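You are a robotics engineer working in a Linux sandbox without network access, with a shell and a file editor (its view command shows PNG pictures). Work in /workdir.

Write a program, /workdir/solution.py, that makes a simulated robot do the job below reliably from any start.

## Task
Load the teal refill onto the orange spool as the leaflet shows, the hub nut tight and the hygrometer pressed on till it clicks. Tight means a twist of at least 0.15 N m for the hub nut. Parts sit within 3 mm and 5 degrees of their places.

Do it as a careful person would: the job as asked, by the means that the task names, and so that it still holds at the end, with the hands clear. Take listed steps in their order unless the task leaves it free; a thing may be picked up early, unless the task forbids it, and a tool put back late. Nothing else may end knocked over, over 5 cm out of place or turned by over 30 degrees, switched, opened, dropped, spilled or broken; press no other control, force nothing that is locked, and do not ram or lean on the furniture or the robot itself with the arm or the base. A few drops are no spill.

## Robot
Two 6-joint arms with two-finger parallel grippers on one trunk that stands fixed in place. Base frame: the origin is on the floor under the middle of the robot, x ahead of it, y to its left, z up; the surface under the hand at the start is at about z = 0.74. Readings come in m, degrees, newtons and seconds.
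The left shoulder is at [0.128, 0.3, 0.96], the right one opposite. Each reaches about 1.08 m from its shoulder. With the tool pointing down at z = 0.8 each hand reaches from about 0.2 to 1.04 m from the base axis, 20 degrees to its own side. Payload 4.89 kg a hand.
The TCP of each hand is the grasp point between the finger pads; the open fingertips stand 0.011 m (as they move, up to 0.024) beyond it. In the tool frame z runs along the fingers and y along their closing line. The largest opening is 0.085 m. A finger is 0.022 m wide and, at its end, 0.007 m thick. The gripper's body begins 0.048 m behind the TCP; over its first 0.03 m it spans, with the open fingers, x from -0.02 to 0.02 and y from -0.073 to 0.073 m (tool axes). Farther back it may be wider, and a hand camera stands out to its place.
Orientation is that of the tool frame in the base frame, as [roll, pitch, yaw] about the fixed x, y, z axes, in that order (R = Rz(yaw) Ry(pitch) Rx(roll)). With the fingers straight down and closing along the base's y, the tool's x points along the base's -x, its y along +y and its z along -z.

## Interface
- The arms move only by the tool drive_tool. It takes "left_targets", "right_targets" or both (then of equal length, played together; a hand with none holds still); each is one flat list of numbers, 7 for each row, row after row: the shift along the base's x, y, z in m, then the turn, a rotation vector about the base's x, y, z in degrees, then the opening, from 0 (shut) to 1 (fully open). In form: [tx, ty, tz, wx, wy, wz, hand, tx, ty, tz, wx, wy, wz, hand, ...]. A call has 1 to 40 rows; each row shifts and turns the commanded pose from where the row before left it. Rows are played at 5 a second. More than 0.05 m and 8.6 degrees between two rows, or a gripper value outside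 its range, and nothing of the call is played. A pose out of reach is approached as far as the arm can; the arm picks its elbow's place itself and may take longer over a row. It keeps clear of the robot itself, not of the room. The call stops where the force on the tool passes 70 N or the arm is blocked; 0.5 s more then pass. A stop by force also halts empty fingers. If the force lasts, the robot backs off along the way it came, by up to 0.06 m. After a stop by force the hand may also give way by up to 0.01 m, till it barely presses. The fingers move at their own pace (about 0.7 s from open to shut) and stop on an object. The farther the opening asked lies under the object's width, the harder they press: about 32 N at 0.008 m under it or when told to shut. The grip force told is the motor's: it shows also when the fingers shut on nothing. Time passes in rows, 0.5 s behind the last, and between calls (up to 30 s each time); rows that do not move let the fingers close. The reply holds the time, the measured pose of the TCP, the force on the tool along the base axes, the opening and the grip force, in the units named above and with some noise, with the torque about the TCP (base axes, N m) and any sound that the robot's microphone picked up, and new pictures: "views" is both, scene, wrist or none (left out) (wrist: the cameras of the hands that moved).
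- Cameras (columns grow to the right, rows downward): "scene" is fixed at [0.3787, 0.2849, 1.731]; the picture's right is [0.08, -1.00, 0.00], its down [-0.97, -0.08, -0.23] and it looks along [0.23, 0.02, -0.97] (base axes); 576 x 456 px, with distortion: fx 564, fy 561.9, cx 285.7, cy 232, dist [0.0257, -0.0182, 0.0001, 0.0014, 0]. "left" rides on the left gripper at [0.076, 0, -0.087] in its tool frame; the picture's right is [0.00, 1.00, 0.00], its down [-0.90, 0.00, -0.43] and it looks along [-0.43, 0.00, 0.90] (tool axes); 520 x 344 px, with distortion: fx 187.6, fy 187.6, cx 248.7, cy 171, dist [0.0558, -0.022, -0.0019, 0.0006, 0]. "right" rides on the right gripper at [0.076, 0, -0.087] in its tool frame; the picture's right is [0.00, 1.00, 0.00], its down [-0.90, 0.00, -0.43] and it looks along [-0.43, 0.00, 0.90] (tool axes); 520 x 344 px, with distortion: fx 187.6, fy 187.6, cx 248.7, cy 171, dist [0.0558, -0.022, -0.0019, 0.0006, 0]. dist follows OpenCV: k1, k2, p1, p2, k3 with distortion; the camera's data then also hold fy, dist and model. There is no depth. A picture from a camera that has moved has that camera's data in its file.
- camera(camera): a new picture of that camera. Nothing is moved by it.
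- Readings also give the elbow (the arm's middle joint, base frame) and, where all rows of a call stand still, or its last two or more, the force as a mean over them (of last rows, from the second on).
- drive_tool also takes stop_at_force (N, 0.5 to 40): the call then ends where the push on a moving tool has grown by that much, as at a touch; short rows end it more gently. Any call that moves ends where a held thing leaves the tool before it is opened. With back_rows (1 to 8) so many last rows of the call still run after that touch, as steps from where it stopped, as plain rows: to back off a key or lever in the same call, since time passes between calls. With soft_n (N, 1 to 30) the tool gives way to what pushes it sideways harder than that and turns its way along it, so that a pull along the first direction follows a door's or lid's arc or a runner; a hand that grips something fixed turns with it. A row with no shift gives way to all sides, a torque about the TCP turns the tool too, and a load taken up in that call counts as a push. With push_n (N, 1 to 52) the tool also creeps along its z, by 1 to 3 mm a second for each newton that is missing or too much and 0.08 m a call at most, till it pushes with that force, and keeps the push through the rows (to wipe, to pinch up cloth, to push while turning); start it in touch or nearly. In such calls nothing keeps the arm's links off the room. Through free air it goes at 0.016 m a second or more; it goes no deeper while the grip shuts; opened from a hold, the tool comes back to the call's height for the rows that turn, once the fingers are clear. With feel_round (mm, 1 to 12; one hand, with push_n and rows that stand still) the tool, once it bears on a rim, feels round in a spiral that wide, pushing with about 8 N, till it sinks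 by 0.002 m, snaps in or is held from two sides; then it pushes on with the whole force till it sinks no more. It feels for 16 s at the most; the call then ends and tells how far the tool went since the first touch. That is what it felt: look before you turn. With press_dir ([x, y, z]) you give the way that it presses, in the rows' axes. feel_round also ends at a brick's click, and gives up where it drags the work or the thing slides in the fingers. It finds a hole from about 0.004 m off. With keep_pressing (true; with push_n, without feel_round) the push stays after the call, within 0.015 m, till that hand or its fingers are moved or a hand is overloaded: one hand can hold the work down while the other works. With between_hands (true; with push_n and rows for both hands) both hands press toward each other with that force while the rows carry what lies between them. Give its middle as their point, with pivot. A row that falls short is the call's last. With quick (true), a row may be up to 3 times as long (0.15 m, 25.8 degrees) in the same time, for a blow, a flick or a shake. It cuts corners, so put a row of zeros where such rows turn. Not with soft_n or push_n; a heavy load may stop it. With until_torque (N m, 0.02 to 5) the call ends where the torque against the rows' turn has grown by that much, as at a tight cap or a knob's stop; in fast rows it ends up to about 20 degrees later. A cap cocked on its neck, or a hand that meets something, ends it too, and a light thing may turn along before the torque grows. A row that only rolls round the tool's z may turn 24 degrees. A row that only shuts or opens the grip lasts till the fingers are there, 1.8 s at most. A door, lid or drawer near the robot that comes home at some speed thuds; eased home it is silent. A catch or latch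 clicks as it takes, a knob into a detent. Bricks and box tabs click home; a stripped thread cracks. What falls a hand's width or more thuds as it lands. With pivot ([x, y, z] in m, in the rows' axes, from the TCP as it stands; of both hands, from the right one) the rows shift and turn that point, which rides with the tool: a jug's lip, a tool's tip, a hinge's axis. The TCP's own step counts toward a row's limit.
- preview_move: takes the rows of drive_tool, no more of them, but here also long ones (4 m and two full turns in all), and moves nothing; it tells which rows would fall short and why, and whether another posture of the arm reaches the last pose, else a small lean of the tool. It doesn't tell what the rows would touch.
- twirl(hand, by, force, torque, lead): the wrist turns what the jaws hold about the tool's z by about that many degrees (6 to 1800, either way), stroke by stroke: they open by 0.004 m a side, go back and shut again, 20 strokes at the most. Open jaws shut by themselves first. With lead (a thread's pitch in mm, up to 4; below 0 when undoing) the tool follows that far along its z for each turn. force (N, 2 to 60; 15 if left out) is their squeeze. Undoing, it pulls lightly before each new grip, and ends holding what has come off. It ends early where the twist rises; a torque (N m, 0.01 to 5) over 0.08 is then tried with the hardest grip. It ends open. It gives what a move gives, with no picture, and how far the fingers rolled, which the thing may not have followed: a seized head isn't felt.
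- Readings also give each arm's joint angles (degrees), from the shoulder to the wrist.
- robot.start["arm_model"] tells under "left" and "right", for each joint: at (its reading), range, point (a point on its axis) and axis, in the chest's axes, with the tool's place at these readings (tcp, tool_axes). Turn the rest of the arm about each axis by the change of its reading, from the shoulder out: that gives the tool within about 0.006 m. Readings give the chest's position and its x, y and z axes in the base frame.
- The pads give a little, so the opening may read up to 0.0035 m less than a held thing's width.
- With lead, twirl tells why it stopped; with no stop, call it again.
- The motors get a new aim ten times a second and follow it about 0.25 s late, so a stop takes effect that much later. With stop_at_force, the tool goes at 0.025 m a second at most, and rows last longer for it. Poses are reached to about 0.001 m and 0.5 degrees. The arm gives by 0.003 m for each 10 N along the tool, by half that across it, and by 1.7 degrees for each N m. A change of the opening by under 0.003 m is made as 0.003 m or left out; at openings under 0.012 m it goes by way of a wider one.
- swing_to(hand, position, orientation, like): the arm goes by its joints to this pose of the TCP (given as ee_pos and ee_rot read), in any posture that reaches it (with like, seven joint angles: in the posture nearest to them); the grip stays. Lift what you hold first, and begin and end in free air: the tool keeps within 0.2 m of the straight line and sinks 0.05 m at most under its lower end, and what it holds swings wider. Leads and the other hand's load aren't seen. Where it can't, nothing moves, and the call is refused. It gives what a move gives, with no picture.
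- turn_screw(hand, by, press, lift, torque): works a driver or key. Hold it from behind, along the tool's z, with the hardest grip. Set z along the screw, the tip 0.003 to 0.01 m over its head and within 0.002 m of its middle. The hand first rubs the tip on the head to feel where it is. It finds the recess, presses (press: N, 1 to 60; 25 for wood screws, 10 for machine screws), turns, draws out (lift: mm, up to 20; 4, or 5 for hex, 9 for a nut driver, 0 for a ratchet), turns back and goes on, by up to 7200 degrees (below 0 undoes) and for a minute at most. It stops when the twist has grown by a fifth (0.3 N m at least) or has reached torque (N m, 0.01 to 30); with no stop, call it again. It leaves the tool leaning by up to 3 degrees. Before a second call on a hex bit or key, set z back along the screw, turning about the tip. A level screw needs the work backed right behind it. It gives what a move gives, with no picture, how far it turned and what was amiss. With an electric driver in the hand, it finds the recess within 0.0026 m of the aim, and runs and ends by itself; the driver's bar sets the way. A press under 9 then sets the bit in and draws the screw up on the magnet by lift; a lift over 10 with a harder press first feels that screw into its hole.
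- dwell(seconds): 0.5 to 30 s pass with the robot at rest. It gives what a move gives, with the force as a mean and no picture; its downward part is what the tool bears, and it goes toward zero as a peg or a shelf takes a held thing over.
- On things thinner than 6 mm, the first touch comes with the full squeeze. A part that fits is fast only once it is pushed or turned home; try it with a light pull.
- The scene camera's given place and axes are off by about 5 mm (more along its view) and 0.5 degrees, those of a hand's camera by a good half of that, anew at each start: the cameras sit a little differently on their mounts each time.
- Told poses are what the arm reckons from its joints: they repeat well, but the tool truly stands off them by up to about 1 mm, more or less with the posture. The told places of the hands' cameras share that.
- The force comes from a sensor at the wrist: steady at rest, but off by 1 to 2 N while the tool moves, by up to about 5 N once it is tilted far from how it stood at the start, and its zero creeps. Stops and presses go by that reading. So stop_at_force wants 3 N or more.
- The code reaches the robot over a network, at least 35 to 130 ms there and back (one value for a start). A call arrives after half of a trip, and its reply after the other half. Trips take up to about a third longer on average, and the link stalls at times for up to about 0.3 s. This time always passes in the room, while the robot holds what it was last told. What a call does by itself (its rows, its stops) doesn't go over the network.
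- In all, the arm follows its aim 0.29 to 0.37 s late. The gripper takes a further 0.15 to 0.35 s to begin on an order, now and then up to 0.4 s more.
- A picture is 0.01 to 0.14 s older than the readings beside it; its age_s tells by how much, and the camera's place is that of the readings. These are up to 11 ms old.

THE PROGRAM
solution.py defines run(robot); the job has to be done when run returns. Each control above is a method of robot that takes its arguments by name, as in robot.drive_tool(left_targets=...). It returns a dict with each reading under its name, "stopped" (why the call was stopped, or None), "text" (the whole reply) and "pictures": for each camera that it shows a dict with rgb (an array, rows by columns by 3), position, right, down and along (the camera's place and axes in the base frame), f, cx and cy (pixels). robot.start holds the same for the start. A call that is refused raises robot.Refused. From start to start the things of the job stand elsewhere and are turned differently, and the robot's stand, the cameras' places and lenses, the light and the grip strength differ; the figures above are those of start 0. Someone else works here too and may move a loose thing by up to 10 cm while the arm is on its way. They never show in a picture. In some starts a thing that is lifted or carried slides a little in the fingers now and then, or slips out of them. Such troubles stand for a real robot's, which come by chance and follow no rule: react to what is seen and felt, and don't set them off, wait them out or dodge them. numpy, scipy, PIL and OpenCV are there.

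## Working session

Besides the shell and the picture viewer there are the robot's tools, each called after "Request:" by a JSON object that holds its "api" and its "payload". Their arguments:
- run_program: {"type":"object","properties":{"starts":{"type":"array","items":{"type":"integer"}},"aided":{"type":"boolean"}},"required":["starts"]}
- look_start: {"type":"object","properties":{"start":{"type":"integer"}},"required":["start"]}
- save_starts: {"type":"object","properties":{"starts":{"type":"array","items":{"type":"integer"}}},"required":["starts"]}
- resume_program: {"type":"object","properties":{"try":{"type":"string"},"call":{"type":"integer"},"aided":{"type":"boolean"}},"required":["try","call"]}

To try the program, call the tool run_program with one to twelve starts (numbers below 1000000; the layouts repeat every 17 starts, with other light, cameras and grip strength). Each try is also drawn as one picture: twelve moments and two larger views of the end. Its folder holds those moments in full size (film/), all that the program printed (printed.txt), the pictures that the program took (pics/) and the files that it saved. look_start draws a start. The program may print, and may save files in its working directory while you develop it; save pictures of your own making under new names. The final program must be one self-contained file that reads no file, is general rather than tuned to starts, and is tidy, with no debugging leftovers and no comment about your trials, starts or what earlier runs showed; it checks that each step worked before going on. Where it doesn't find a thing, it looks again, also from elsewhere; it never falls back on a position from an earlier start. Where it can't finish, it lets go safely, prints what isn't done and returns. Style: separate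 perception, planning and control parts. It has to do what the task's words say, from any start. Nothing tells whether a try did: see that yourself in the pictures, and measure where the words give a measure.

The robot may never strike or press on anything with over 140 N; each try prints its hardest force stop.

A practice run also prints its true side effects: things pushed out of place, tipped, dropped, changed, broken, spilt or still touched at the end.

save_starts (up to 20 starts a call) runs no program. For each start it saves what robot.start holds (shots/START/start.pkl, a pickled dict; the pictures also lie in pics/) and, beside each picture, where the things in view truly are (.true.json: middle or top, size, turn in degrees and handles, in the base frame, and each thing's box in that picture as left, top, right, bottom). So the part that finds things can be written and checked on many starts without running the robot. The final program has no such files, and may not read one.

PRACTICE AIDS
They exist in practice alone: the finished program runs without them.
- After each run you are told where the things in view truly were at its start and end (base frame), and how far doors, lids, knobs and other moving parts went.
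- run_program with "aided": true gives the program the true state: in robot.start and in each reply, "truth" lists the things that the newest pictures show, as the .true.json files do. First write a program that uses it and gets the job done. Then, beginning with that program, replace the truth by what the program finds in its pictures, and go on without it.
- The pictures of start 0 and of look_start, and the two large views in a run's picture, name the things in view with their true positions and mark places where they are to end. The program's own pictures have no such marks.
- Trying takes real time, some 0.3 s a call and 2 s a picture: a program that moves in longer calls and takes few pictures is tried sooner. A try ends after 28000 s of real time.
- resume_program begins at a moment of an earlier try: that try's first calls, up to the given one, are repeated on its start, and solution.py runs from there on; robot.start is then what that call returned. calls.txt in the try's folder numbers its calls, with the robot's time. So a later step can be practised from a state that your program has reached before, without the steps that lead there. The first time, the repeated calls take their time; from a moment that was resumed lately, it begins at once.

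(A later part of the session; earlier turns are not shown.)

Request:
{"api": "run_program", "payload": {"starts": [200,201,202,203,204,205,206,207,208,209,210,211]}}

```text
start 200: the program ran to its end; ended at 357 s after 158 calls; force stops 0; side effects: none; picture: runs/036_start200/film.png
truly, at the start (base frame, m): lower spool half middle [0.538, 0.256, 0.784], turned 4.0 degrees; filament refill middle [0.517, 0.437, 0.769], turned -69.0 degrees; upper spool half middle [0.696, 0.477, 0.759], turned -88.0 degrees; desiccant pod middle [0.706, 0.171, 0.791], turned 40.0 degrees; hub nut middle [0.721, 0.343, 0.755], turned -18.0 degrees; hygrometer middle [0.72, 0.261, 0.757], turned -88.0 degrees; axis driver middle [0.57, 0.024, 0.766], turned 90.0 degrees; extruder driver middle [0.628, 0.024, 0.766], turned -90.0 degrees; extruder driver middle [0.57, 0.08, 0.766], turned -90.0 degrees; axis driver middle [0.628, 0.08, 0.766], turned 90.0 degrees; axis driver middle [0.686, 0.024, 0.766], turned -90.0 degrees; axis driver middle [0.686, 0.08, 0.766], turned -90.0 degrees; control board middle [0.576, -0.152, 0.776], turned -90.0 degrees; electronics board middle [0.618, -0.152, 0.749], turned -90.0 degrees; fan bridge middle [0.7, -0.152, 0.755], turned -90.0 degrees; control board leaflet middle [0.852, -0.152, 0.873], turned -90.0 degrees
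truly, at the end (base frame, m): lower spool half middle [0.54, 0.258, 0.784], turned 1.0 degrees; filament refill middle [0.54, 0.257, 0.773], turned -71.0 degrees; upper spool half middle [0.541, 0.258, 0.798], turned -144.0 degrees; desiccant pod middle [0.54, 0.257, 0.795], turned 38.0 degrees; hub nut middle [0.54, 0.258, 0.815], turned -72.0 degrees; hygrometer middle [0.54, 0.257, 0.839], turned -90.0 degrees; spool board middle [0.625, 0.363, 0.744], turned -88.0 degrees; extruder driver middle [0.57, 0.08, 0.766], turned -90.0 degrees; axis driver middle [0.628, 0.08, 0.766], turned 90.0 degrees; computer module middle [0.56, -0.324, 0.765], turned -90.0 degrees; axis driver middle [0.686, 0.08, 0.766], turned -90.0 degrees; axis driver middle [0.57, 0.024, 0.766], turned 90.0 degrees; extruder driver middle [0.628, 0.024, 0.766], turned -90.0 degrees; control board middle [0.576, -0.152, 0.776], turned -90.0 degrees; radio module middle [0.56, -0.398, 0.763], turned -90.0 degrees; blade fuse middle [0.62, -0.302, 0.761], turned -90.0 degrees
mount the upper spool half: the upper spool half has moved
The spool is loaded.

start 201: the program ran to its end; ended at 405 s after 180 calls; force stops 0; side effects: none; picture: runs/036_start201/film.png
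truly, at the start (base frame, m): lower spool half middle [0.407, 0.355, 0.783], turned 25.0 degrees; filament refill middle [0.452, 0.585, 0.769], turned -115.0 degrees; upper spool half middle [0.647, 0.577, 0.759], turned -90.0 degrees; desiccant pod middle [0.716, 0.276, 0.791], turned -71.0 degrees; hub nut middle [0.564, 0.415, 0.755], turned 56.0 degrees; hygrometer middle [0.57, 0.282, 0.757], turned 144.0 degrees; spool board middle [0.574, 0.465, 0.744], turned -90.0 degrees; control board middle [0.576, -0.052, 0.776], turned -90.0 degrees; axis driver middle [0.57, 0.124, 0.766], turned 90.0 degrees; extruder driver middle [0.628, 0.124, 0.766], turned -90.0 degrees; electronics board middle [0.618, -0.052, 0.749], turned -90.0 degrees; axis driver middle [0.686, 0.124, 0.766], turned -90.0 degrees; extruder driver middle [0.57, 0.18, 0.766], turned -90.0 degrees; fan bridge middle [0.7, -0.052, 0.755], turned -90.0 degrees; axis driver middle [0.628, 0.18, 0.766], turned 90.0 degrees; axis driver middle [0.686, 0.18, 0.766], turned -90.0 degrees
truly, at the end (base frame, m): lower spool half middle [0.459, 0.363, 0.784], turned 19.0 degrees; filament refill middle [0.459, 0.363, 0.773], turned -108.0 degrees; upper spool half middle [0.459, 0.363, 0.798], turned -89.0 degrees; hub nut middle [0.459, 0.363, 0.815], turned -1.0 degrees; hygrometer middle [0.459, 0.362, 0.839], turned 133.0 degrees; spool board middle [0.574, 0.465, 0.744], turned -90.0 degrees; extruder driver middle [0.57, 0.18, 0.766], turned -90.0 degrees; computer module middle [0.56, -0.224, 0.765], turned -90.0 degrees; radio module middle [0.56, -0.298, 0.763], turned -90.0 degrees; axis driver middle [0.628, 0.18, 0.766], turned 90.0 degrees; axis driver middle [0.57, 0.124, 0.766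], turned 90.0 degrees; blade fuse middle [0.62, -0.257, 0.761], turned -90.0 degrees; blade fuse middle [0.62, -0.202, 0.761], turned -90.0 degrees; blower middle [0.578, -0.397, 0.764], turned -90.0 degrees; axis driver middle [0.686, 0.18, 0.766], turned -90.0 degrees; extruder driver middle [0.628, 0.124, 0.766], turned -90.0 degrees
mount the upper spool half: the fingers did not get round the upper spool half
The spool is loaded.

start 202: the program ran to its end; ended at 334 s after 146 calls; force stops 0; side effects: none; picture: runs/036_start202/film.png
truly, at the start (base frame, m): lower spool half middle [0.532, 0.269, 0.784], turned -86.0 degrees; filament refill middle [0.507, 0.464, 0.769], turned -110.0 degrees; upper spool half middle [0.727, 0.482, 0.759], turned -90.0 degrees; desiccant pod middle [0.737, 0.168, 0.791], turned 154.0 degrees; hub nut middle [0.725, 0.348, 0.755], turned -90.0 degrees; hygrometer middle [0.776, 0.279, 0.757], turned -59.0 degrees; axis driver middle [0.57, 0.024, 0.766], turned 90.0 degrees; extruder driver middle [0.57, 0.08, 0.766], turned -90.0 degrees; extruder driver middle [0.628, 0.024, 0.766], turned -90.0 degrees; axis driver middle [0.628, 0.08, 0.766], turned 90.0 degrees; axis driver middle [0.686, 0.024, 0.766], turned -90.0 degrees; axis driver middle [0.686, 0.08, 0.766], turned -90.0 degrees; control board middle [0.576, -0.152, 0.776], turned -90.0 degrees; electronics board middle [0.618, -0.152, 0.749], turned -90.0 degrees; fan bridge middle [0.7, -0.152, 0.755], turned -90.0 degrees; control board leaflet middle [0.852, -0.152, 0.873], turned -90.0 degrees
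truly, at the end (base frame, m): lower spool half middle [0.534, 0.269, 0.784], turned -88.0 degrees; filament refill middle [0.533, 0.269, 0.773], turned -125.0 degrees; upper spool half middle [0.533, 0.269, 0.798], turned -160.0 degrees; desiccant pod middle [0.533, 0.269, 0.795], turned 159.0 degrees; hub nut middle [0.534, 0.269, 0.815], turned -145.0 degrees; hygrometer middle [0.533, 0.269, 0.839], turned -60.0 degrees; spool board middle [0.653, 0.37, 0.744], turned -90.0 degrees; extruder driver middle [0.57, 0.08, 0.766], turned -90.0 degrees; axis driver middle [0.628, 0.08, 0.766], turned 90.0 degrees; computer module middle [0.56, -0.324, 0.765], turned -90.0 degrees; axis driver middle [0.686, 0.08, 0.766], turned -90.0 degrees; axis driver middle [0.57, 0.024, 0.766], turned 90.0 degrees; control board middle [0.576, -0.152, 0.776], turned -90.0 degrees; extruder driver middle [0.628, 0.024, 0.766], turned -90.0 degrees; radio module middle [0.56, -0.398, 0.763], turned -90.0 degrees; blade fuse middle [0.62, -0.302, 0.761], turned -90.0 degrees
The spool is loaded.

start 203: the program ran to its end; ended at 341 s after 146 calls; force stops 0; side effects: none; picture: runs/036_start203/film.png
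truly, at the start (base frame, m): lower spool half middle [0.587, 0.245, 0.784], turned -90.0 degrees; filament refill middle [0.531, 0.493, 0.769], turned -35.0 degrees; upper spool half middle [0.727, 0.482, 0.759], turned -90.0 degrees; desiccant pod middle [0.706, 0.167, 0.791], turned 39.0 degrees; hub nut middle [0.725, 0.348, 0.755], turned -90.0 degrees; hygrometer middle [0.757, 0.276, 0.757], turned 51.0 degrees; extruder driver middle [0.57, 0.08, 0.766], turned -90.0 degrees; axis driver middle [0.57, 0.024, 0.766], turned 90.0 degrees; axis driver middle [0.628, 0.08, 0.766], turned 90.0 degrees; extruder driver middle [0.628, 0.024, 0.766], turned -90.0 degrees; axis driver middle [0.686, 0.08, 0.766], turned -90.0 degrees; axis driver middle [0.686, 0.024, 0.766], turned -90.0 degrees; control board middle [0.576, -0.152, 0.776], turned -90.0 degrees; electronics board middle [0.618, -0.152, 0.749], turned -90.0 degrees; fan bridge middle [0.7, -0.152, 0.755], turned -90.0 degrees; control board leaflet middle [0.852, -0.152, 0.873], turned -90.0 degrees
truly, at the end (base frame, m): lower spool half middle [0.587, 0.245, 0.784], turned -89.0 degrees; filament refill middle [0.586, 0.245, 0.773], turned 18.0 degrees; upper spool half middle [0.586, 0.245, 0.798], turned -162.0 degrees; desiccant pod middle [0.587, 0.245, 0.795], turned 33.0 degrees; hub nut middle [0.587, 0.245, 0.815], turned -147.0 degrees; hygrometer middle [0.587, 0.245, 0.839], turned 58.0 degrees; spool board middle [0.653, 0.37, 0.744], turned -90.0 degrees; extruder driver middle [0.57, 0.08, 0.766], turned -90.0 degrees; axis driver middle [0.628, 0.08, 0.766], turned 90.0 degrees; computer module middle [0.56, -0.324, 0.765], turned -90.0 degrees; axis driver middle [0.686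, 0.08, 0.766], turned -90.0 degrees; axis driver middle [0.57, 0.024, 0.766], turned 90.0 degrees; extruder driver middle [0.628, 0.024, 0.766], turned -90.0 degrees; control board middle [0.576, -0.152, 0.776], turned -90.0 degrees; radio module middle [0.56, -0.398, 0.763], turned -90.0 degrees; blade fuse middle [0.62, -0.302, 0.761], turned -90.0 degrees
The spool is loaded.

start 204: the program ran to its end; ended at 444 s after 183 calls; force stops 0; side effects: none; picture: runs/036_start204/film.png
truly, at the start (base frame, m): lower spool half middle [0.586, 0.221, 0.784], turned 91.0 degrees; filament refill middle [0.48, 0.409, 0.767], turned -12.0 degrees; upper spool half middle [0.727, 0.482, 0.759], turned -90.0 degrees; desiccant pod middle [0.779, 0.1, 0.755], turned -179.0 degrees; hub nut middle [0.725, 0.348, 0.755], turned -90.0 degrees; hygrometer middle [0.787, 0.346, 0.757], turned -178.0 degrees; axis driver middle [0.57, 0.024, 0.766], turned 90.0 degrees; extruder driver middle [0.628, 0.024, 0.766], turned -90.0 degrees; extruder driver middle [0.57, 0.08, 0.766], turned -90.0 degrees; axis driver middle [0.628, 0.08, 0.766], turned 90.0 degrees; axis driver middle [0.686, 0.024, 0.766], turned -90.0 degrees; control board middle [0.576, -0.152, 0.776], turned -90.0 degrees; axis driver middle [0.686, 0.08, 0.766], turned -90.0 degrees; electronics board middle [0.618, -0.152, 0.749], turned -90.0 degrees; fan bridge middle [0.7, -0.152, 0.755], turned -90.0 degrees; control board leaflet middle [0.852, -0.152, 0.873], turned -90.0 degrees
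truly, at the end (base frame, m): lower spool half middle [0.588, 0.221, 0.784], turned 89.0 degrees; filament refill middle [0.587, 0.221, 0.773], turned -18.0 degrees; upper spool half middle [0.587, 0.221, 0.798], turned -162.0 degrees; desiccant pod middle [0.588, 0.22, 0.795], turned -103.0 degrees; hub nut middle [0.588, 0.221, 0.815], turned -148.0 degrees; hygrometer middle [0.588, 0.22, 0.839], turned 147.0 degrees; spool board middle [0.653, 0.37, 0.744], turned -90.0 degrees; extruder driver middle [0.57, 0.08, 0.766], turned -90.0 degrees; axis driver middle [0.628, 0.08, 0.766], turned 90.0 degrees; computer module middle [0.56, -0.324, 0.765], turned -90.0 degrees; axis driver middle [0.686, 0.08, 0.766], turned -90.0 degrees; axis driver middle [0.57, 0.024, 0.766], turned 90.0 degrees; extruder driver middle [0.628, 0.024, 0.766], turned -90.0 degrees; control board middle [0.576, -0.152, 0.776], turned -90.0 degrees; radio module middle [0.56, -0.398, 0.763], turned -90.0 degrees; blade fuse middle [0.62, -0.302, 0.761], turned -90.0 degrees
mount the hygrometer: the hygrometer has moved
The spool is loaded.

start 205: the program ran to its end; ended at 378 s after 166 calls; force stops 0; side effects: none; picture: runs/036_start205/film.png
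truly, at the start (base frame, m): lower spool half middle [0.482, 0.237, 0.784], turned -91.0 degrees; filament refill middle [0.423, 0.419, 0.769], turned -103.0 degrees; upper spool half middle [0.625, 0.472, 0.759], turned -91.0 degrees; desiccant pod middle [0.682, 0.266, 0.791], turned -97.0 degrees; hub nut middle [0.621, 0.338, 0.755], turned -91.0 degrees; hygrometer middle [0.629, 0.175, 0.757], turned -105.0 degrees; axis driver middle [0.57, 0.024, 0.766], turned 90.0 degrees; extruder driver middle [0.57, 0.08, 0.766], turned -90.0 degrees; extruder driver middle [0.628, 0.024, 0.766], turned -90.0 degrees; axis driver middle [0.628, 0.08, 0.766], turned 90.0 degrees; axis driver middle [0.686, 0.024, 0.766], turned -90.0 degrees; axis driver middle [0.686, 0.08, 0.766], turned -90.0 degrees; control board middle [0.576, -0.152, 0.776], turned -90.0 degrees; electronics board middle [0.618, -0.152, 0.749], turned -90.0 degrees; fan bridge middle [0.7, -0.152, 0.755], turned -90.0 degrees; spool board middle [0.549, 0.361, 0.744], turned -91.0 degrees
truly, at the end (base frame, m): lower spool half middle [0.487, 0.237, 0.784], turned -94.0 degrees; filament refill middle [0.487, 0.237, 0.773], turned -112.0 degrees; upper spool half middle [0.487, 0.237, 0.798], turned -165.0 degrees; desiccant pod middle [0.486, 0.237, 0.795], turned -101.0 degrees; hub nut middle [0.487, 0.237, 0.815], turned 149.0 degrees; hygrometer middle [0.486, 0.237, 0.839], turned -106.0 degrees; spool board middle [0.55, 0.361, 0.744], turned -91.0 degrees; extruder driver middle [0.57, 0.08, 0.766], turned -90.0 degrees; computer module middle [0.56, -0.324, 0.765], turned -90.0 degrees; axis driver middle [0.628, 0.08, 0.766], turned 90.0 degrees; control board middle [0.576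, -0.152, 0.776], turned -90.0 degrees; radio module middle [0.56, -0.398, 0.763], turned -90.0 degrees; axis driver middle [0.57, 0.024, 0.766], turned 90.0 degrees; blade fuse middle [0.62, -0.302, 0.761], turned -90.0 degrees; blade fuse middle [0.62, -0.357, 0.761], turned -90.0 degrees; axis driver middle [0.686, 0.08, 0.766], turned -90.0 degrees
mount the hub nut: the fingers did not get round the hub nut
The spool is loaded.

start 206: the program ran to its end; ended at 436 s after 187 calls; force stops 0; side effects: none; picture: runs/036_start206/film.png
truly, at the start (base frame, m): lower spool half middle [0.459, 0.259, 0.784], turned -106.0 degrees; filament refill middle [0.473, 0.454, 0.769], turned 114.0 degrees; upper spool half middle [0.677, 0.482, 0.759], turned -90.0 degrees; desiccant pod middle [0.575, 0.222, 0.791], turned 3.0 degrees; hub nut middle [0.675, 0.348, 0.755], turned -90.0 degrees; hygrometer middle [0.688, 0.161, 0.756], turned 97.0 degrees; extruder driver middle [0.52, 0.08, 0.766], turned -90.0 degrees; axis driver middle [0.52, 0.024, 0.766], turned 90.0 degrees; axis driver middle [0.578, 0.08, 0.766], turned 90.0 degrees; extruder driver middle [0.578, 0.024, 0.766], turned -90.0 degrees; axis driver middle [0.636, 0.08, 0.766], turned -90.0 degrees; axis driver middle [0.636, 0.024, 0.766], turned -90.0 degrees; control board middle [0.526, -0.152, 0.776], turned -90.0 degrees; electronics board middle [0.568, -0.152, 0.749], turned -90.0 degrees; fan bridge middle [0.65, -0.152, 0.755], turned -90.0 degrees; spool board middle [0.603, 0.37, 0.744], turned -90.0 degrees
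truly, at the end (base frame, m): lower spool half middle [0.498, 0.289, 0.784], turned -113.0 degrees; filament refill middle [0.498, 0.288, 0.773], turned 120.0 degrees; upper spool half middle [0.498, 0.289, 0.798], turned -149.0 degrees; desiccant pod middle [0.498, 0.288, 0.795], turned -2.0 degrees; hub nut middle [0.498, 0.289, 0.815], turned -150.0 degrees; hygrometer middle [0.498, 0.288, 0.839], turned 176.0 degrees; spool board middle [0.603, 0.37, 0.744], turned -90.0 degrees; extruder driver middle [0.52, 0.08, 0.766], turned -90.0 degrees; computer module middle [0.51, -0.324, 0.765], turned -90.0 degrees; axis driver middle [0.578, 0.08, 0.766], turned 90.0 degrees; axis driver middle [0.636, 0.08, 0.766], turned -90.0 degrees; blade fuse middle [0.57, -0.302, 0.761], turned -90.0 degrees; control board middle [0.526, -0.152, 0.776], turned -90.0 degrees; radio module middle [0.51, -0.398, 0.763], turned -90.0 degrees; axis driver middle [0.52, 0.024, 0.766], turned 90.0 degrees; blade fuse middle [0.57, -0.357, 0.761], turned -90.0 degrees
mount the filament refill: stopped in row 7 (left hand): the held thing left the tool; the commanded pose is now the measured one
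The spool is loaded.

start 207: the program ran to its end; ended at 396 s after 174 calls; force stops 0; side effects: none; picture: runs/036_start207/film.png
truly, at the start (base frame, m): lower spool half middle [0.425, 0.219, 0.784], turned -2.0 degrees; filament refill middle [0.432, 0.417, 0.769], turned -109.0 degrees; upper spool half middle [0.631, 0.49, 0.759], turned 55.0 degrees; desiccant pod middle [0.656, 0.174, 0.791], turned 2.0 degrees; hub nut middle [0.626, 0.335, 0.755], turned -95.0 degrees; hygrometer middle [0.602, 0.263, 0.757], turned 107.0 degrees; extruder driver middle [0.578, 0.024, 0.766], turned -90.0 degrees; axis driver middle [0.52, 0.024, 0.766], turned 90.0 degrees; axis driver middle [0.636, 0.024, 0.766], turned -90.0 degrees; axis driver middle [0.578, 0.08, 0.766], turned 90.0 degrees; extruder driver middle [0.52, 0.08, 0.766], turned -90.0 degrees; axis driver middle [0.636, 0.08, 0.766], turned -90.0 degrees; control board middle [0.526, -0.152, 0.776], turned -90.0 degrees; electronics board middle [0.568, -0.152, 0.749], turned -90.0 degrees; fan bridge middle [0.65, -0.152, 0.755], turned -90.0 degrees; control board leaflet middle [0.802, -0.152, 0.873], turned -90.0 degrees
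truly, at the end (base frame, m): lower spool half middle [0.427, 0.219, 0.784], turned -14.0 degrees; filament refill middle [0.426, 0.219, 0.773], turned -122.0 degrees; upper spool half middle [0.427, 0.22, 0.798], turned -14.0 degrees; desiccant pod middle [0.426, 0.219, 0.795], turned 11.0 degrees; hub nut middle [0.427, 0.219, 0.815], turned -167.0 degrees; hygrometer middle [0.426, 0.219, 0.839], turned 106.0 degrees; spool board middle [0.557, 0.363, 0.744], turned -95.0 degrees; computer module middle [0.51, -0.324, 0.765], turned -90.0 degrees; extruder driver middle [0.52, 0.08, 0.766], turned -90.0 degrees; axis driver middle [0.578, 0.08, 0.766], turned 90.0 degrees; blade fuse middle [0.57, -0.302, 0.761], turned -90.0 degrees; control board middle [0.526, -0.152, 0.776], turned -90.0 degrees; radio module middle [0.51, -0.398, 0.763], turned -90.0 degrees; blade fuse middle [0.57, -0.357, 0.761], turned -90.0 degrees; axis driver middle [0.52, 0.024, 0.766], turned 90.0 degrees; axis driver middle [0.636, 0.08, 0.766], turned -90.0 degrees
mount the filament refill: stopped in row 6 (left hand): the held thing left the tool; the commanded pose is now the measured one
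mount the desiccant pod: stopped in row 10 (left hand): the held thing left the tool; the commanded pose is now the measured one
The spool is loaded.

start 208: the program ran to its end; ended at 455 s after 195 calls; force stops 0; side effects: none; picture: runs/036_start208/film.png
truly, at the start (base frame, m): lower spool half middle [0.511, 0.25, 0.784], turned -153.0 degrees; filament refill middle [0.541, 0.419, 0.769], turned -91.0 degrees; upper spool half middle [0.706, 0.472, 0.759], turned -92.0 degrees; desiccant pod middle [0.695, 0.276, 0.791], turned -120.0 degrees; hub nut middle [0.682, 0.346, 0.755], turned 8.0 degrees; hygrometer middle [0.762, 0.189, 0.757], turned 178.0 degrees; extruder driver middle [0.57, 0.08, 0.766], turned -90.0 degrees; axis driver middle [0.57, 0.024, 0.766], turned 90.0 degrees; axis driver middle [0.628, 0.08, 0.766], turned 90.0 degrees; extruder driver middle [0.628, 0.024, 0.766], turned -90.0 degrees; axis driver middle [0.686, 0.08, 0.766], turned -90.0 degrees; axis driver middle [0.686, 0.024, 0.766], turned -90.0 degrees; control board middle [0.576, -0.152, 0.776], turned -90.0 degrees; electronics board middle [0.618, -0.152, 0.749], turned -90.0 degrees; spool board middle [0.628, 0.363, 0.744], turned -92.0 degrees; fan bridge middle [0.7, -0.152, 0.755], turned -90.0 degrees
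truly, at the end (base frame, m): lower spool half middle [0.512, 0.253, 0.784], turned -156.0 degrees; filament refill middle [0.512, 0.252, 0.773], turned -118.0 degrees; upper spool half middle [0.512, 0.252, 0.798], turned 168.0 degrees; desiccant pod middle [0.512, 0.253, 0.795], turned -119.0 degrees; hub nut middle [0.512, 0.253, 0.815], turned 74.0 degrees; hygrometer middle [0.512, 0.253, 0.839], turned -161.0 degrees; spool board middle [0.628, 0.363, 0.744], turned -92.0 degrees; extruder driver middle [0.57, 0.08, 0.766], turned -90.0 degrees; axis driver middle [0.628, 0.08, 0.766], turned 90.0 degrees; computer module middle [0.56, -0.324, 0.765], turned -90.0 degrees; axis driver middle [0.686, 0.08, 0.766], turned -90.0 degrees; axis driver middle [0.57, 0.024, 0.766], turned 90.0 degrees; control board middle [0.576, -0.152, 0.776], turned -90.0 degrees; radio module middle [0.56, -0.398, 0.763], turned -90.0 degrees; extruder driver middle [0.628, 0.024, 0.766], turned -90.0 degrees; blade fuse middle [0.62, -0.302, 0.761], turned -90.0 degrees
mount the upper spool half: stopped in row 6 (left hand): the held thing left the tool; the commanded pose is now the measured one
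mount the hub nut: stopped in row 28 (left hand): the held thing left the tool; the commanded pose is now the measured one
mount the hygrometer: stopped in row 11 (left hand): the held thing left the tool; the commanded pose is now the measured one
The spool is loaded.

start 209: the program ran to its end; ended at 342 s after 149 calls; force stops 0; side effects: none; picture: runs/036_start209/film.png
truly, at the start (base frame, m): lower spool half middle [0.526, 0.295, 0.784], turned -90.0 degrees; filament refill middle [0.455, 0.467, 0.769], turned 48.0 degrees; upper spool half middle [0.665, 0.533, 0.759], turned -90.0 degrees; desiccant pod middle [0.682, 0.29, 0.791], turned -175.0 degrees; hub nut middle [0.705, 0.376, 0.755], turned -78.0 degrees; hygrometer middle [0.594, 0.419, 0.757], turned -178.0 degrees; axis driver middle [0.52, 0.074, 0.766], turned 90.0 degrees; extruder driver middle [0.52, 0.13, 0.766], turned -90.0 degrees; extruder driver middle [0.578, 0.074, 0.766], turned -90.0 degrees; axis driver middle [0.578, 0.13, 0.766], turned 90.0 degrees; axis driver middle [0.636, 0.074, 0.766], turned -90.0 degrees; axis driver middle [0.636, 0.13, 0.766], turned -90.0 degrees; control board middle [0.526, -0.102, 0.776], turned -90.0 degrees; spool board middle [0.591, 0.42, 0.744], turned -90.0 degrees; electronics board middle [0.568, -0.102, 0.749], turned -90.0 degrees; fan bridge middle [0.65, -0.102, 0.755], turned -90.0 degrees
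truly, at the end (base frame, m): lower spool half middle [0.529, 0.297, 0.784], turned -94.0 degrees; filament refill middle [0.529, 0.296, 0.773], turned 50.0 degrees; upper spool half middle [0.529, 0.297, 0.798], turned -167.0 degrees; desiccant pod middle [0.529, 0.296, 0.795], turned -164.0 degrees; hub nut middle [0.529, 0.297, 0.815], turned -155.0 degrees; hygrometer middle [0.529, 0.296, 0.839], turned 173.0 degrees; spool board middle [0.592, 0.42, 0.744], turned -90.0 degrees; computer module middle [0.51, -0.274, 0.765], turned -90.0 degrees; extruder driver middle [0.52, 0.13, 0.766], turned -90.0 degrees; axis driver middle [0.578, 0.13, 0.766], turned 90.0 degrees; radio module middle [0.51, -0.348, 0.763], turned -90.0 degrees; blade fuse middle [0.57, -0.252, 0.761], turned -90.0 degrees; blade fuse middle [0.57, -0.307, 0.761], turned -90.0 degrees; axis driver middle [0.636, 0.13, 0.766], turned -90.0 degrees; axis driver middle [0.52, 0.074, 0.766], turned 90.0 degrees; control board middle [0.526, -0.102, 0.776], turned -90.0 degrees
The spool is loaded.

start 210: the program ran to its end; ended at 333 s after 146 calls; force stops 0; side effects: none; picture: runs/036_start210/film.png
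truly, at the start (base frame, m): lower spool half middle [0.506, 0.336, 0.784], turned -85.0 degrees; filament refill middle [0.429, 0.494, 0.769], turned -107.0 degrees; upper spool half middle [0.625, 0.585, 0.759], turned -85.0 degrees; desiccant pod middle [0.705, 0.33, 0.791], turned -32.0 degrees; hub nut middle [0.615, 0.452, 0.755], turned -167.0 degrees; hygrometer middle [0.69, 0.415, 0.757], turned -93.0 degrees; axis driver middle [0.52, 0.124, 0.766], turned 90.0 degrees; extruder driver middle [0.578, 0.124, 0.766], turned -90.0 degrees; extruder driver middle [0.52, 0.18, 0.766], turned -90.0 degrees; control board middle [0.526, -0.052, 0.776], turned -90.0 degrees; spool board middle [0.561, 0.467, 0.744], turned -85.0 degrees; axis driver middle [0.578, 0.18, 0.766], turned 90.0 degrees; electronics board middle [0.568, -0.052, 0.749], turned -90.0 degrees; axis driver middle [0.636, 0.124, 0.766], turned -90.0 degrees; axis driver middle [0.636, 0.18, 0.766], turned -90.0 degrees; fan bridge middle [0.65, -0.052, 0.755], turned -90.0 degrees
truly, at the end (base frame, m): lower spool half middle [0.511, 0.336, 0.784], turned -88.0 degrees; filament refill middle [0.511, 0.336, 0.773], turned -105.0 degrees; upper spool half middle [0.511, 0.336, 0.798], turned -123.0 degrees; desiccant pod middle [0.51, 0.336, 0.795], turned -34.0 degrees; hub nut middle [0.511, 0.336, 0.815], turned 136.0 degrees; hygrometer middle [0.51, 0.336, 0.839], turned -91.0 degrees; spool board middle [0.561, 0.467, 0.744], turned -85.0 degrees; extruder driver middle [0.52, 0.18, 0.766], turned -90.0 degrees; computer module middle [0.51, -0.224, 0.765], turned -90.0 degrees; radio module middle [0.51, -0.298, 0.763], turned -90.0 degrees; axis driver middle [0.578,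 0.18, 0.766], turned 90.0 degrees; blade fuse middle [0.57, -0.257, 0.761], turned -90.0 degrees; blade fuse middle [0.57, -0.202, 0.761], turned -90.0 degrees; axis driver middle [0.52, 0.124, 0.766], turned 90.0 degrees; axis driver middle [0.636, 0.18, 0.766], turned -90.0 degrees; blower middle [0.528, -0.397, 0.764], turned -90.0 degrees
The spool is loaded.

start 211: the program ran to its end; ended at 509 s after 221 calls; force stops 0; side effects: none; picture: runs/036_start211/film.png
truly, at the start (base frame, m): lower spool half middle [0.59, 0.232, 0.784], turned -88.0 degrees; filament refill middle [0.502, 0.426, 0.769], turned -67.0 degrees; upper spool half middle [0.723, 0.473, 0.759], turned -88.0 degrees; desiccant pod middle [0.79, 0.346, 0.791], turned 100.0 degrees; hub nut middle [0.725, 0.339, 0.755], turned -88.0 degrees; hygrometer middle [0.731, 0.258, 0.757], turned -88.0 degrees; axis driver middle [0.57, 0.024, 0.766], turned 90.0 degrees; extruder driver middle [0.57, 0.08, 0.766], turned -90.0 degrees; extruder driver middle [0.628, 0.024, 0.766], turned -90.0 degrees; axis driver middle [0.628, 0.08, 0.766], turned 90.0 degrees; axis driver middle [0.686, 0.024, 0.766], turned -90.0 degrees; axis driver middle [0.686, 0.08, 0.766], turned -90.0 degrees; control board middle [0.576, -0.152, 0.776], turned -90.0 degrees; electronics board middle [0.618, -0.152, 0.749], turned -90.0 degrees; spool board middle [0.652, 0.359, 0.744], turned -88.0 degrees
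truly, at the end (base frame, m): lower spool half middle [0.592, 0.228, 0.784], turned -87.0 degrees; filament refill middle [0.592, 0.227, 0.773], turned -71.0 degrees; upper spool half middle [0.592, 0.228, 0.798], turned -160.0 degrees; desiccant pod middle [0.592, 0.228, 0.795], turned 107.0 degrees; hub nut middle [0.592, 0.228, 0.815], turned -132.0 degrees; hygrometer middle [0.592, 0.228, 0.839], turned -94.0 degrees; spool board middle [0.653, 0.359, 0.744], turned -88.0 degrees; extruder driver middle [0.57, 0.08, 0.766], turned -90.0 degrees; axis driver middle [0.628, 0.08, 0.766], turned 90.0 degrees; axis driver middle [0.686, 0.08, 0.766], turned -90.0 degrees; computer module middle [0.56, -0.324, 0.765], turned -90.0 degrees; axis driver middle [0.57, 0.024, 0.766], turned 90.0 degrees; extruder driver middle [0.628, 0.024, 0.766], turned -90.0 degrees; control board middle [0.576, -0.152, 0.776], turned -90.0 degrees; radio module middle [0.56, -0.398, 0.763], turned -90.0 degrees; axis driver middle [0.686, 0.024, 0.766], turned -90.0 degrees
mount the filament refill: stopped in row 4 (left hand): the held thing left the tool; the commanded pose is now the measured one
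mount the upper spool half: stopped in row 18 (left hand): the held thing left the tool; the commanded pose is now the measured one
mount the upper spool half: the fingers did not get round the upper spool half
mount the hub nut: stopped in row 5 (left hand): the held thing left the tool; the commanded pose is now the measured one
mount the desiccant pod: stopped in row 5 (left hand): the held thing left the tool; the commanded pose is now the measured one
The spool is loaded.
```

```bash
cd /workdir; head -c 1500 runs/036_start211/calls.txt; echo; grep -c . runs/036_start211/calls.txt; grep -n "torque" runs/036_start211/calls.txt | cut -c1-330 | tail -4; ls runs/036_start211
```

```text
1 2.7 s drive_tool
2 2.8 s camera
3 2.8 s camera
4 7.6 s drive_tool
5 7.7 s camera
6 10.0 s drive_tool
7 10.0 s camera
8 12.6 s drive_tool
9 12.6 s camera
10 15.3 s drive_tool
11 15.4 s camera
12 25.8 s drive_tool
13 25.9 s camera
14 30.0 s drive_tool
15 30.1 s camera
16 34.2 s drive_tool
17 34.2 s camera
18 50.3 s drive_tool
19 50.4 s camera
20 53.3 s drive_tool
21 53.4 s camera
22 58.2 s drive_tool
23 58.3 s camera
24 61.4 s drive_tool
25 63.1 s drive_tool
26 65.2 s drive_tool
27 66.5 s drive_tool
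28 68.0 s drive_tool
29 69.5 s drive_tool
30 72.8 s drive_tool
31 72.8 s camera
32 75.9 s drive_tool
33 76.0 s camera
34 80.2 s drive_tool
35 80.3 s camera
36 86.2 s drive_tool
37 86.2 s camera
38 94.2 s drive_tool
39 94.2 s camera
40 97.4 s drive_tool
41 99.1 s drive_tool
42 101.2 s drive_tool
43 104.3 s drive_tool
44 104.4 s camera
45 107.2 s drive_tool
46 107.3 s camera
47 109.0 s drive_tool
48 113.8 s drive_tool
49 115.1 s drive_tool
50 117.4 s drive_tool
51 119.7 s drive_tool
52 119.8 s camera
53 122.7 s drive_tool
54 122.8 s camera
55 125.5 s drive_tool
56 125.6 s camera
57 128.6 s drive_tool
58 128.7 s camera
59 134.9 s drive_tool
60 135.0 s camera
61 138.2 s drive_tool
62 140.5 s drive_tool
63 142.6 s drive_tool
64 146.8 s drive_tool
65 148.1 s drive_tool
66 149.4 s drive_tool
67 153.1 s drive_tool
68 153.2 s camera
69 156.1 s drive_tool
70 156.3 s camera
71 161.4 s drive_tool
72 161.5 s camera
73 164.4 s drive_tool
74 164.5 s camera
75 168.3 s drive_tool
76 168.4 s camera
221
calls.txt
film
film.png
pics
printed.txt
solution.py
```

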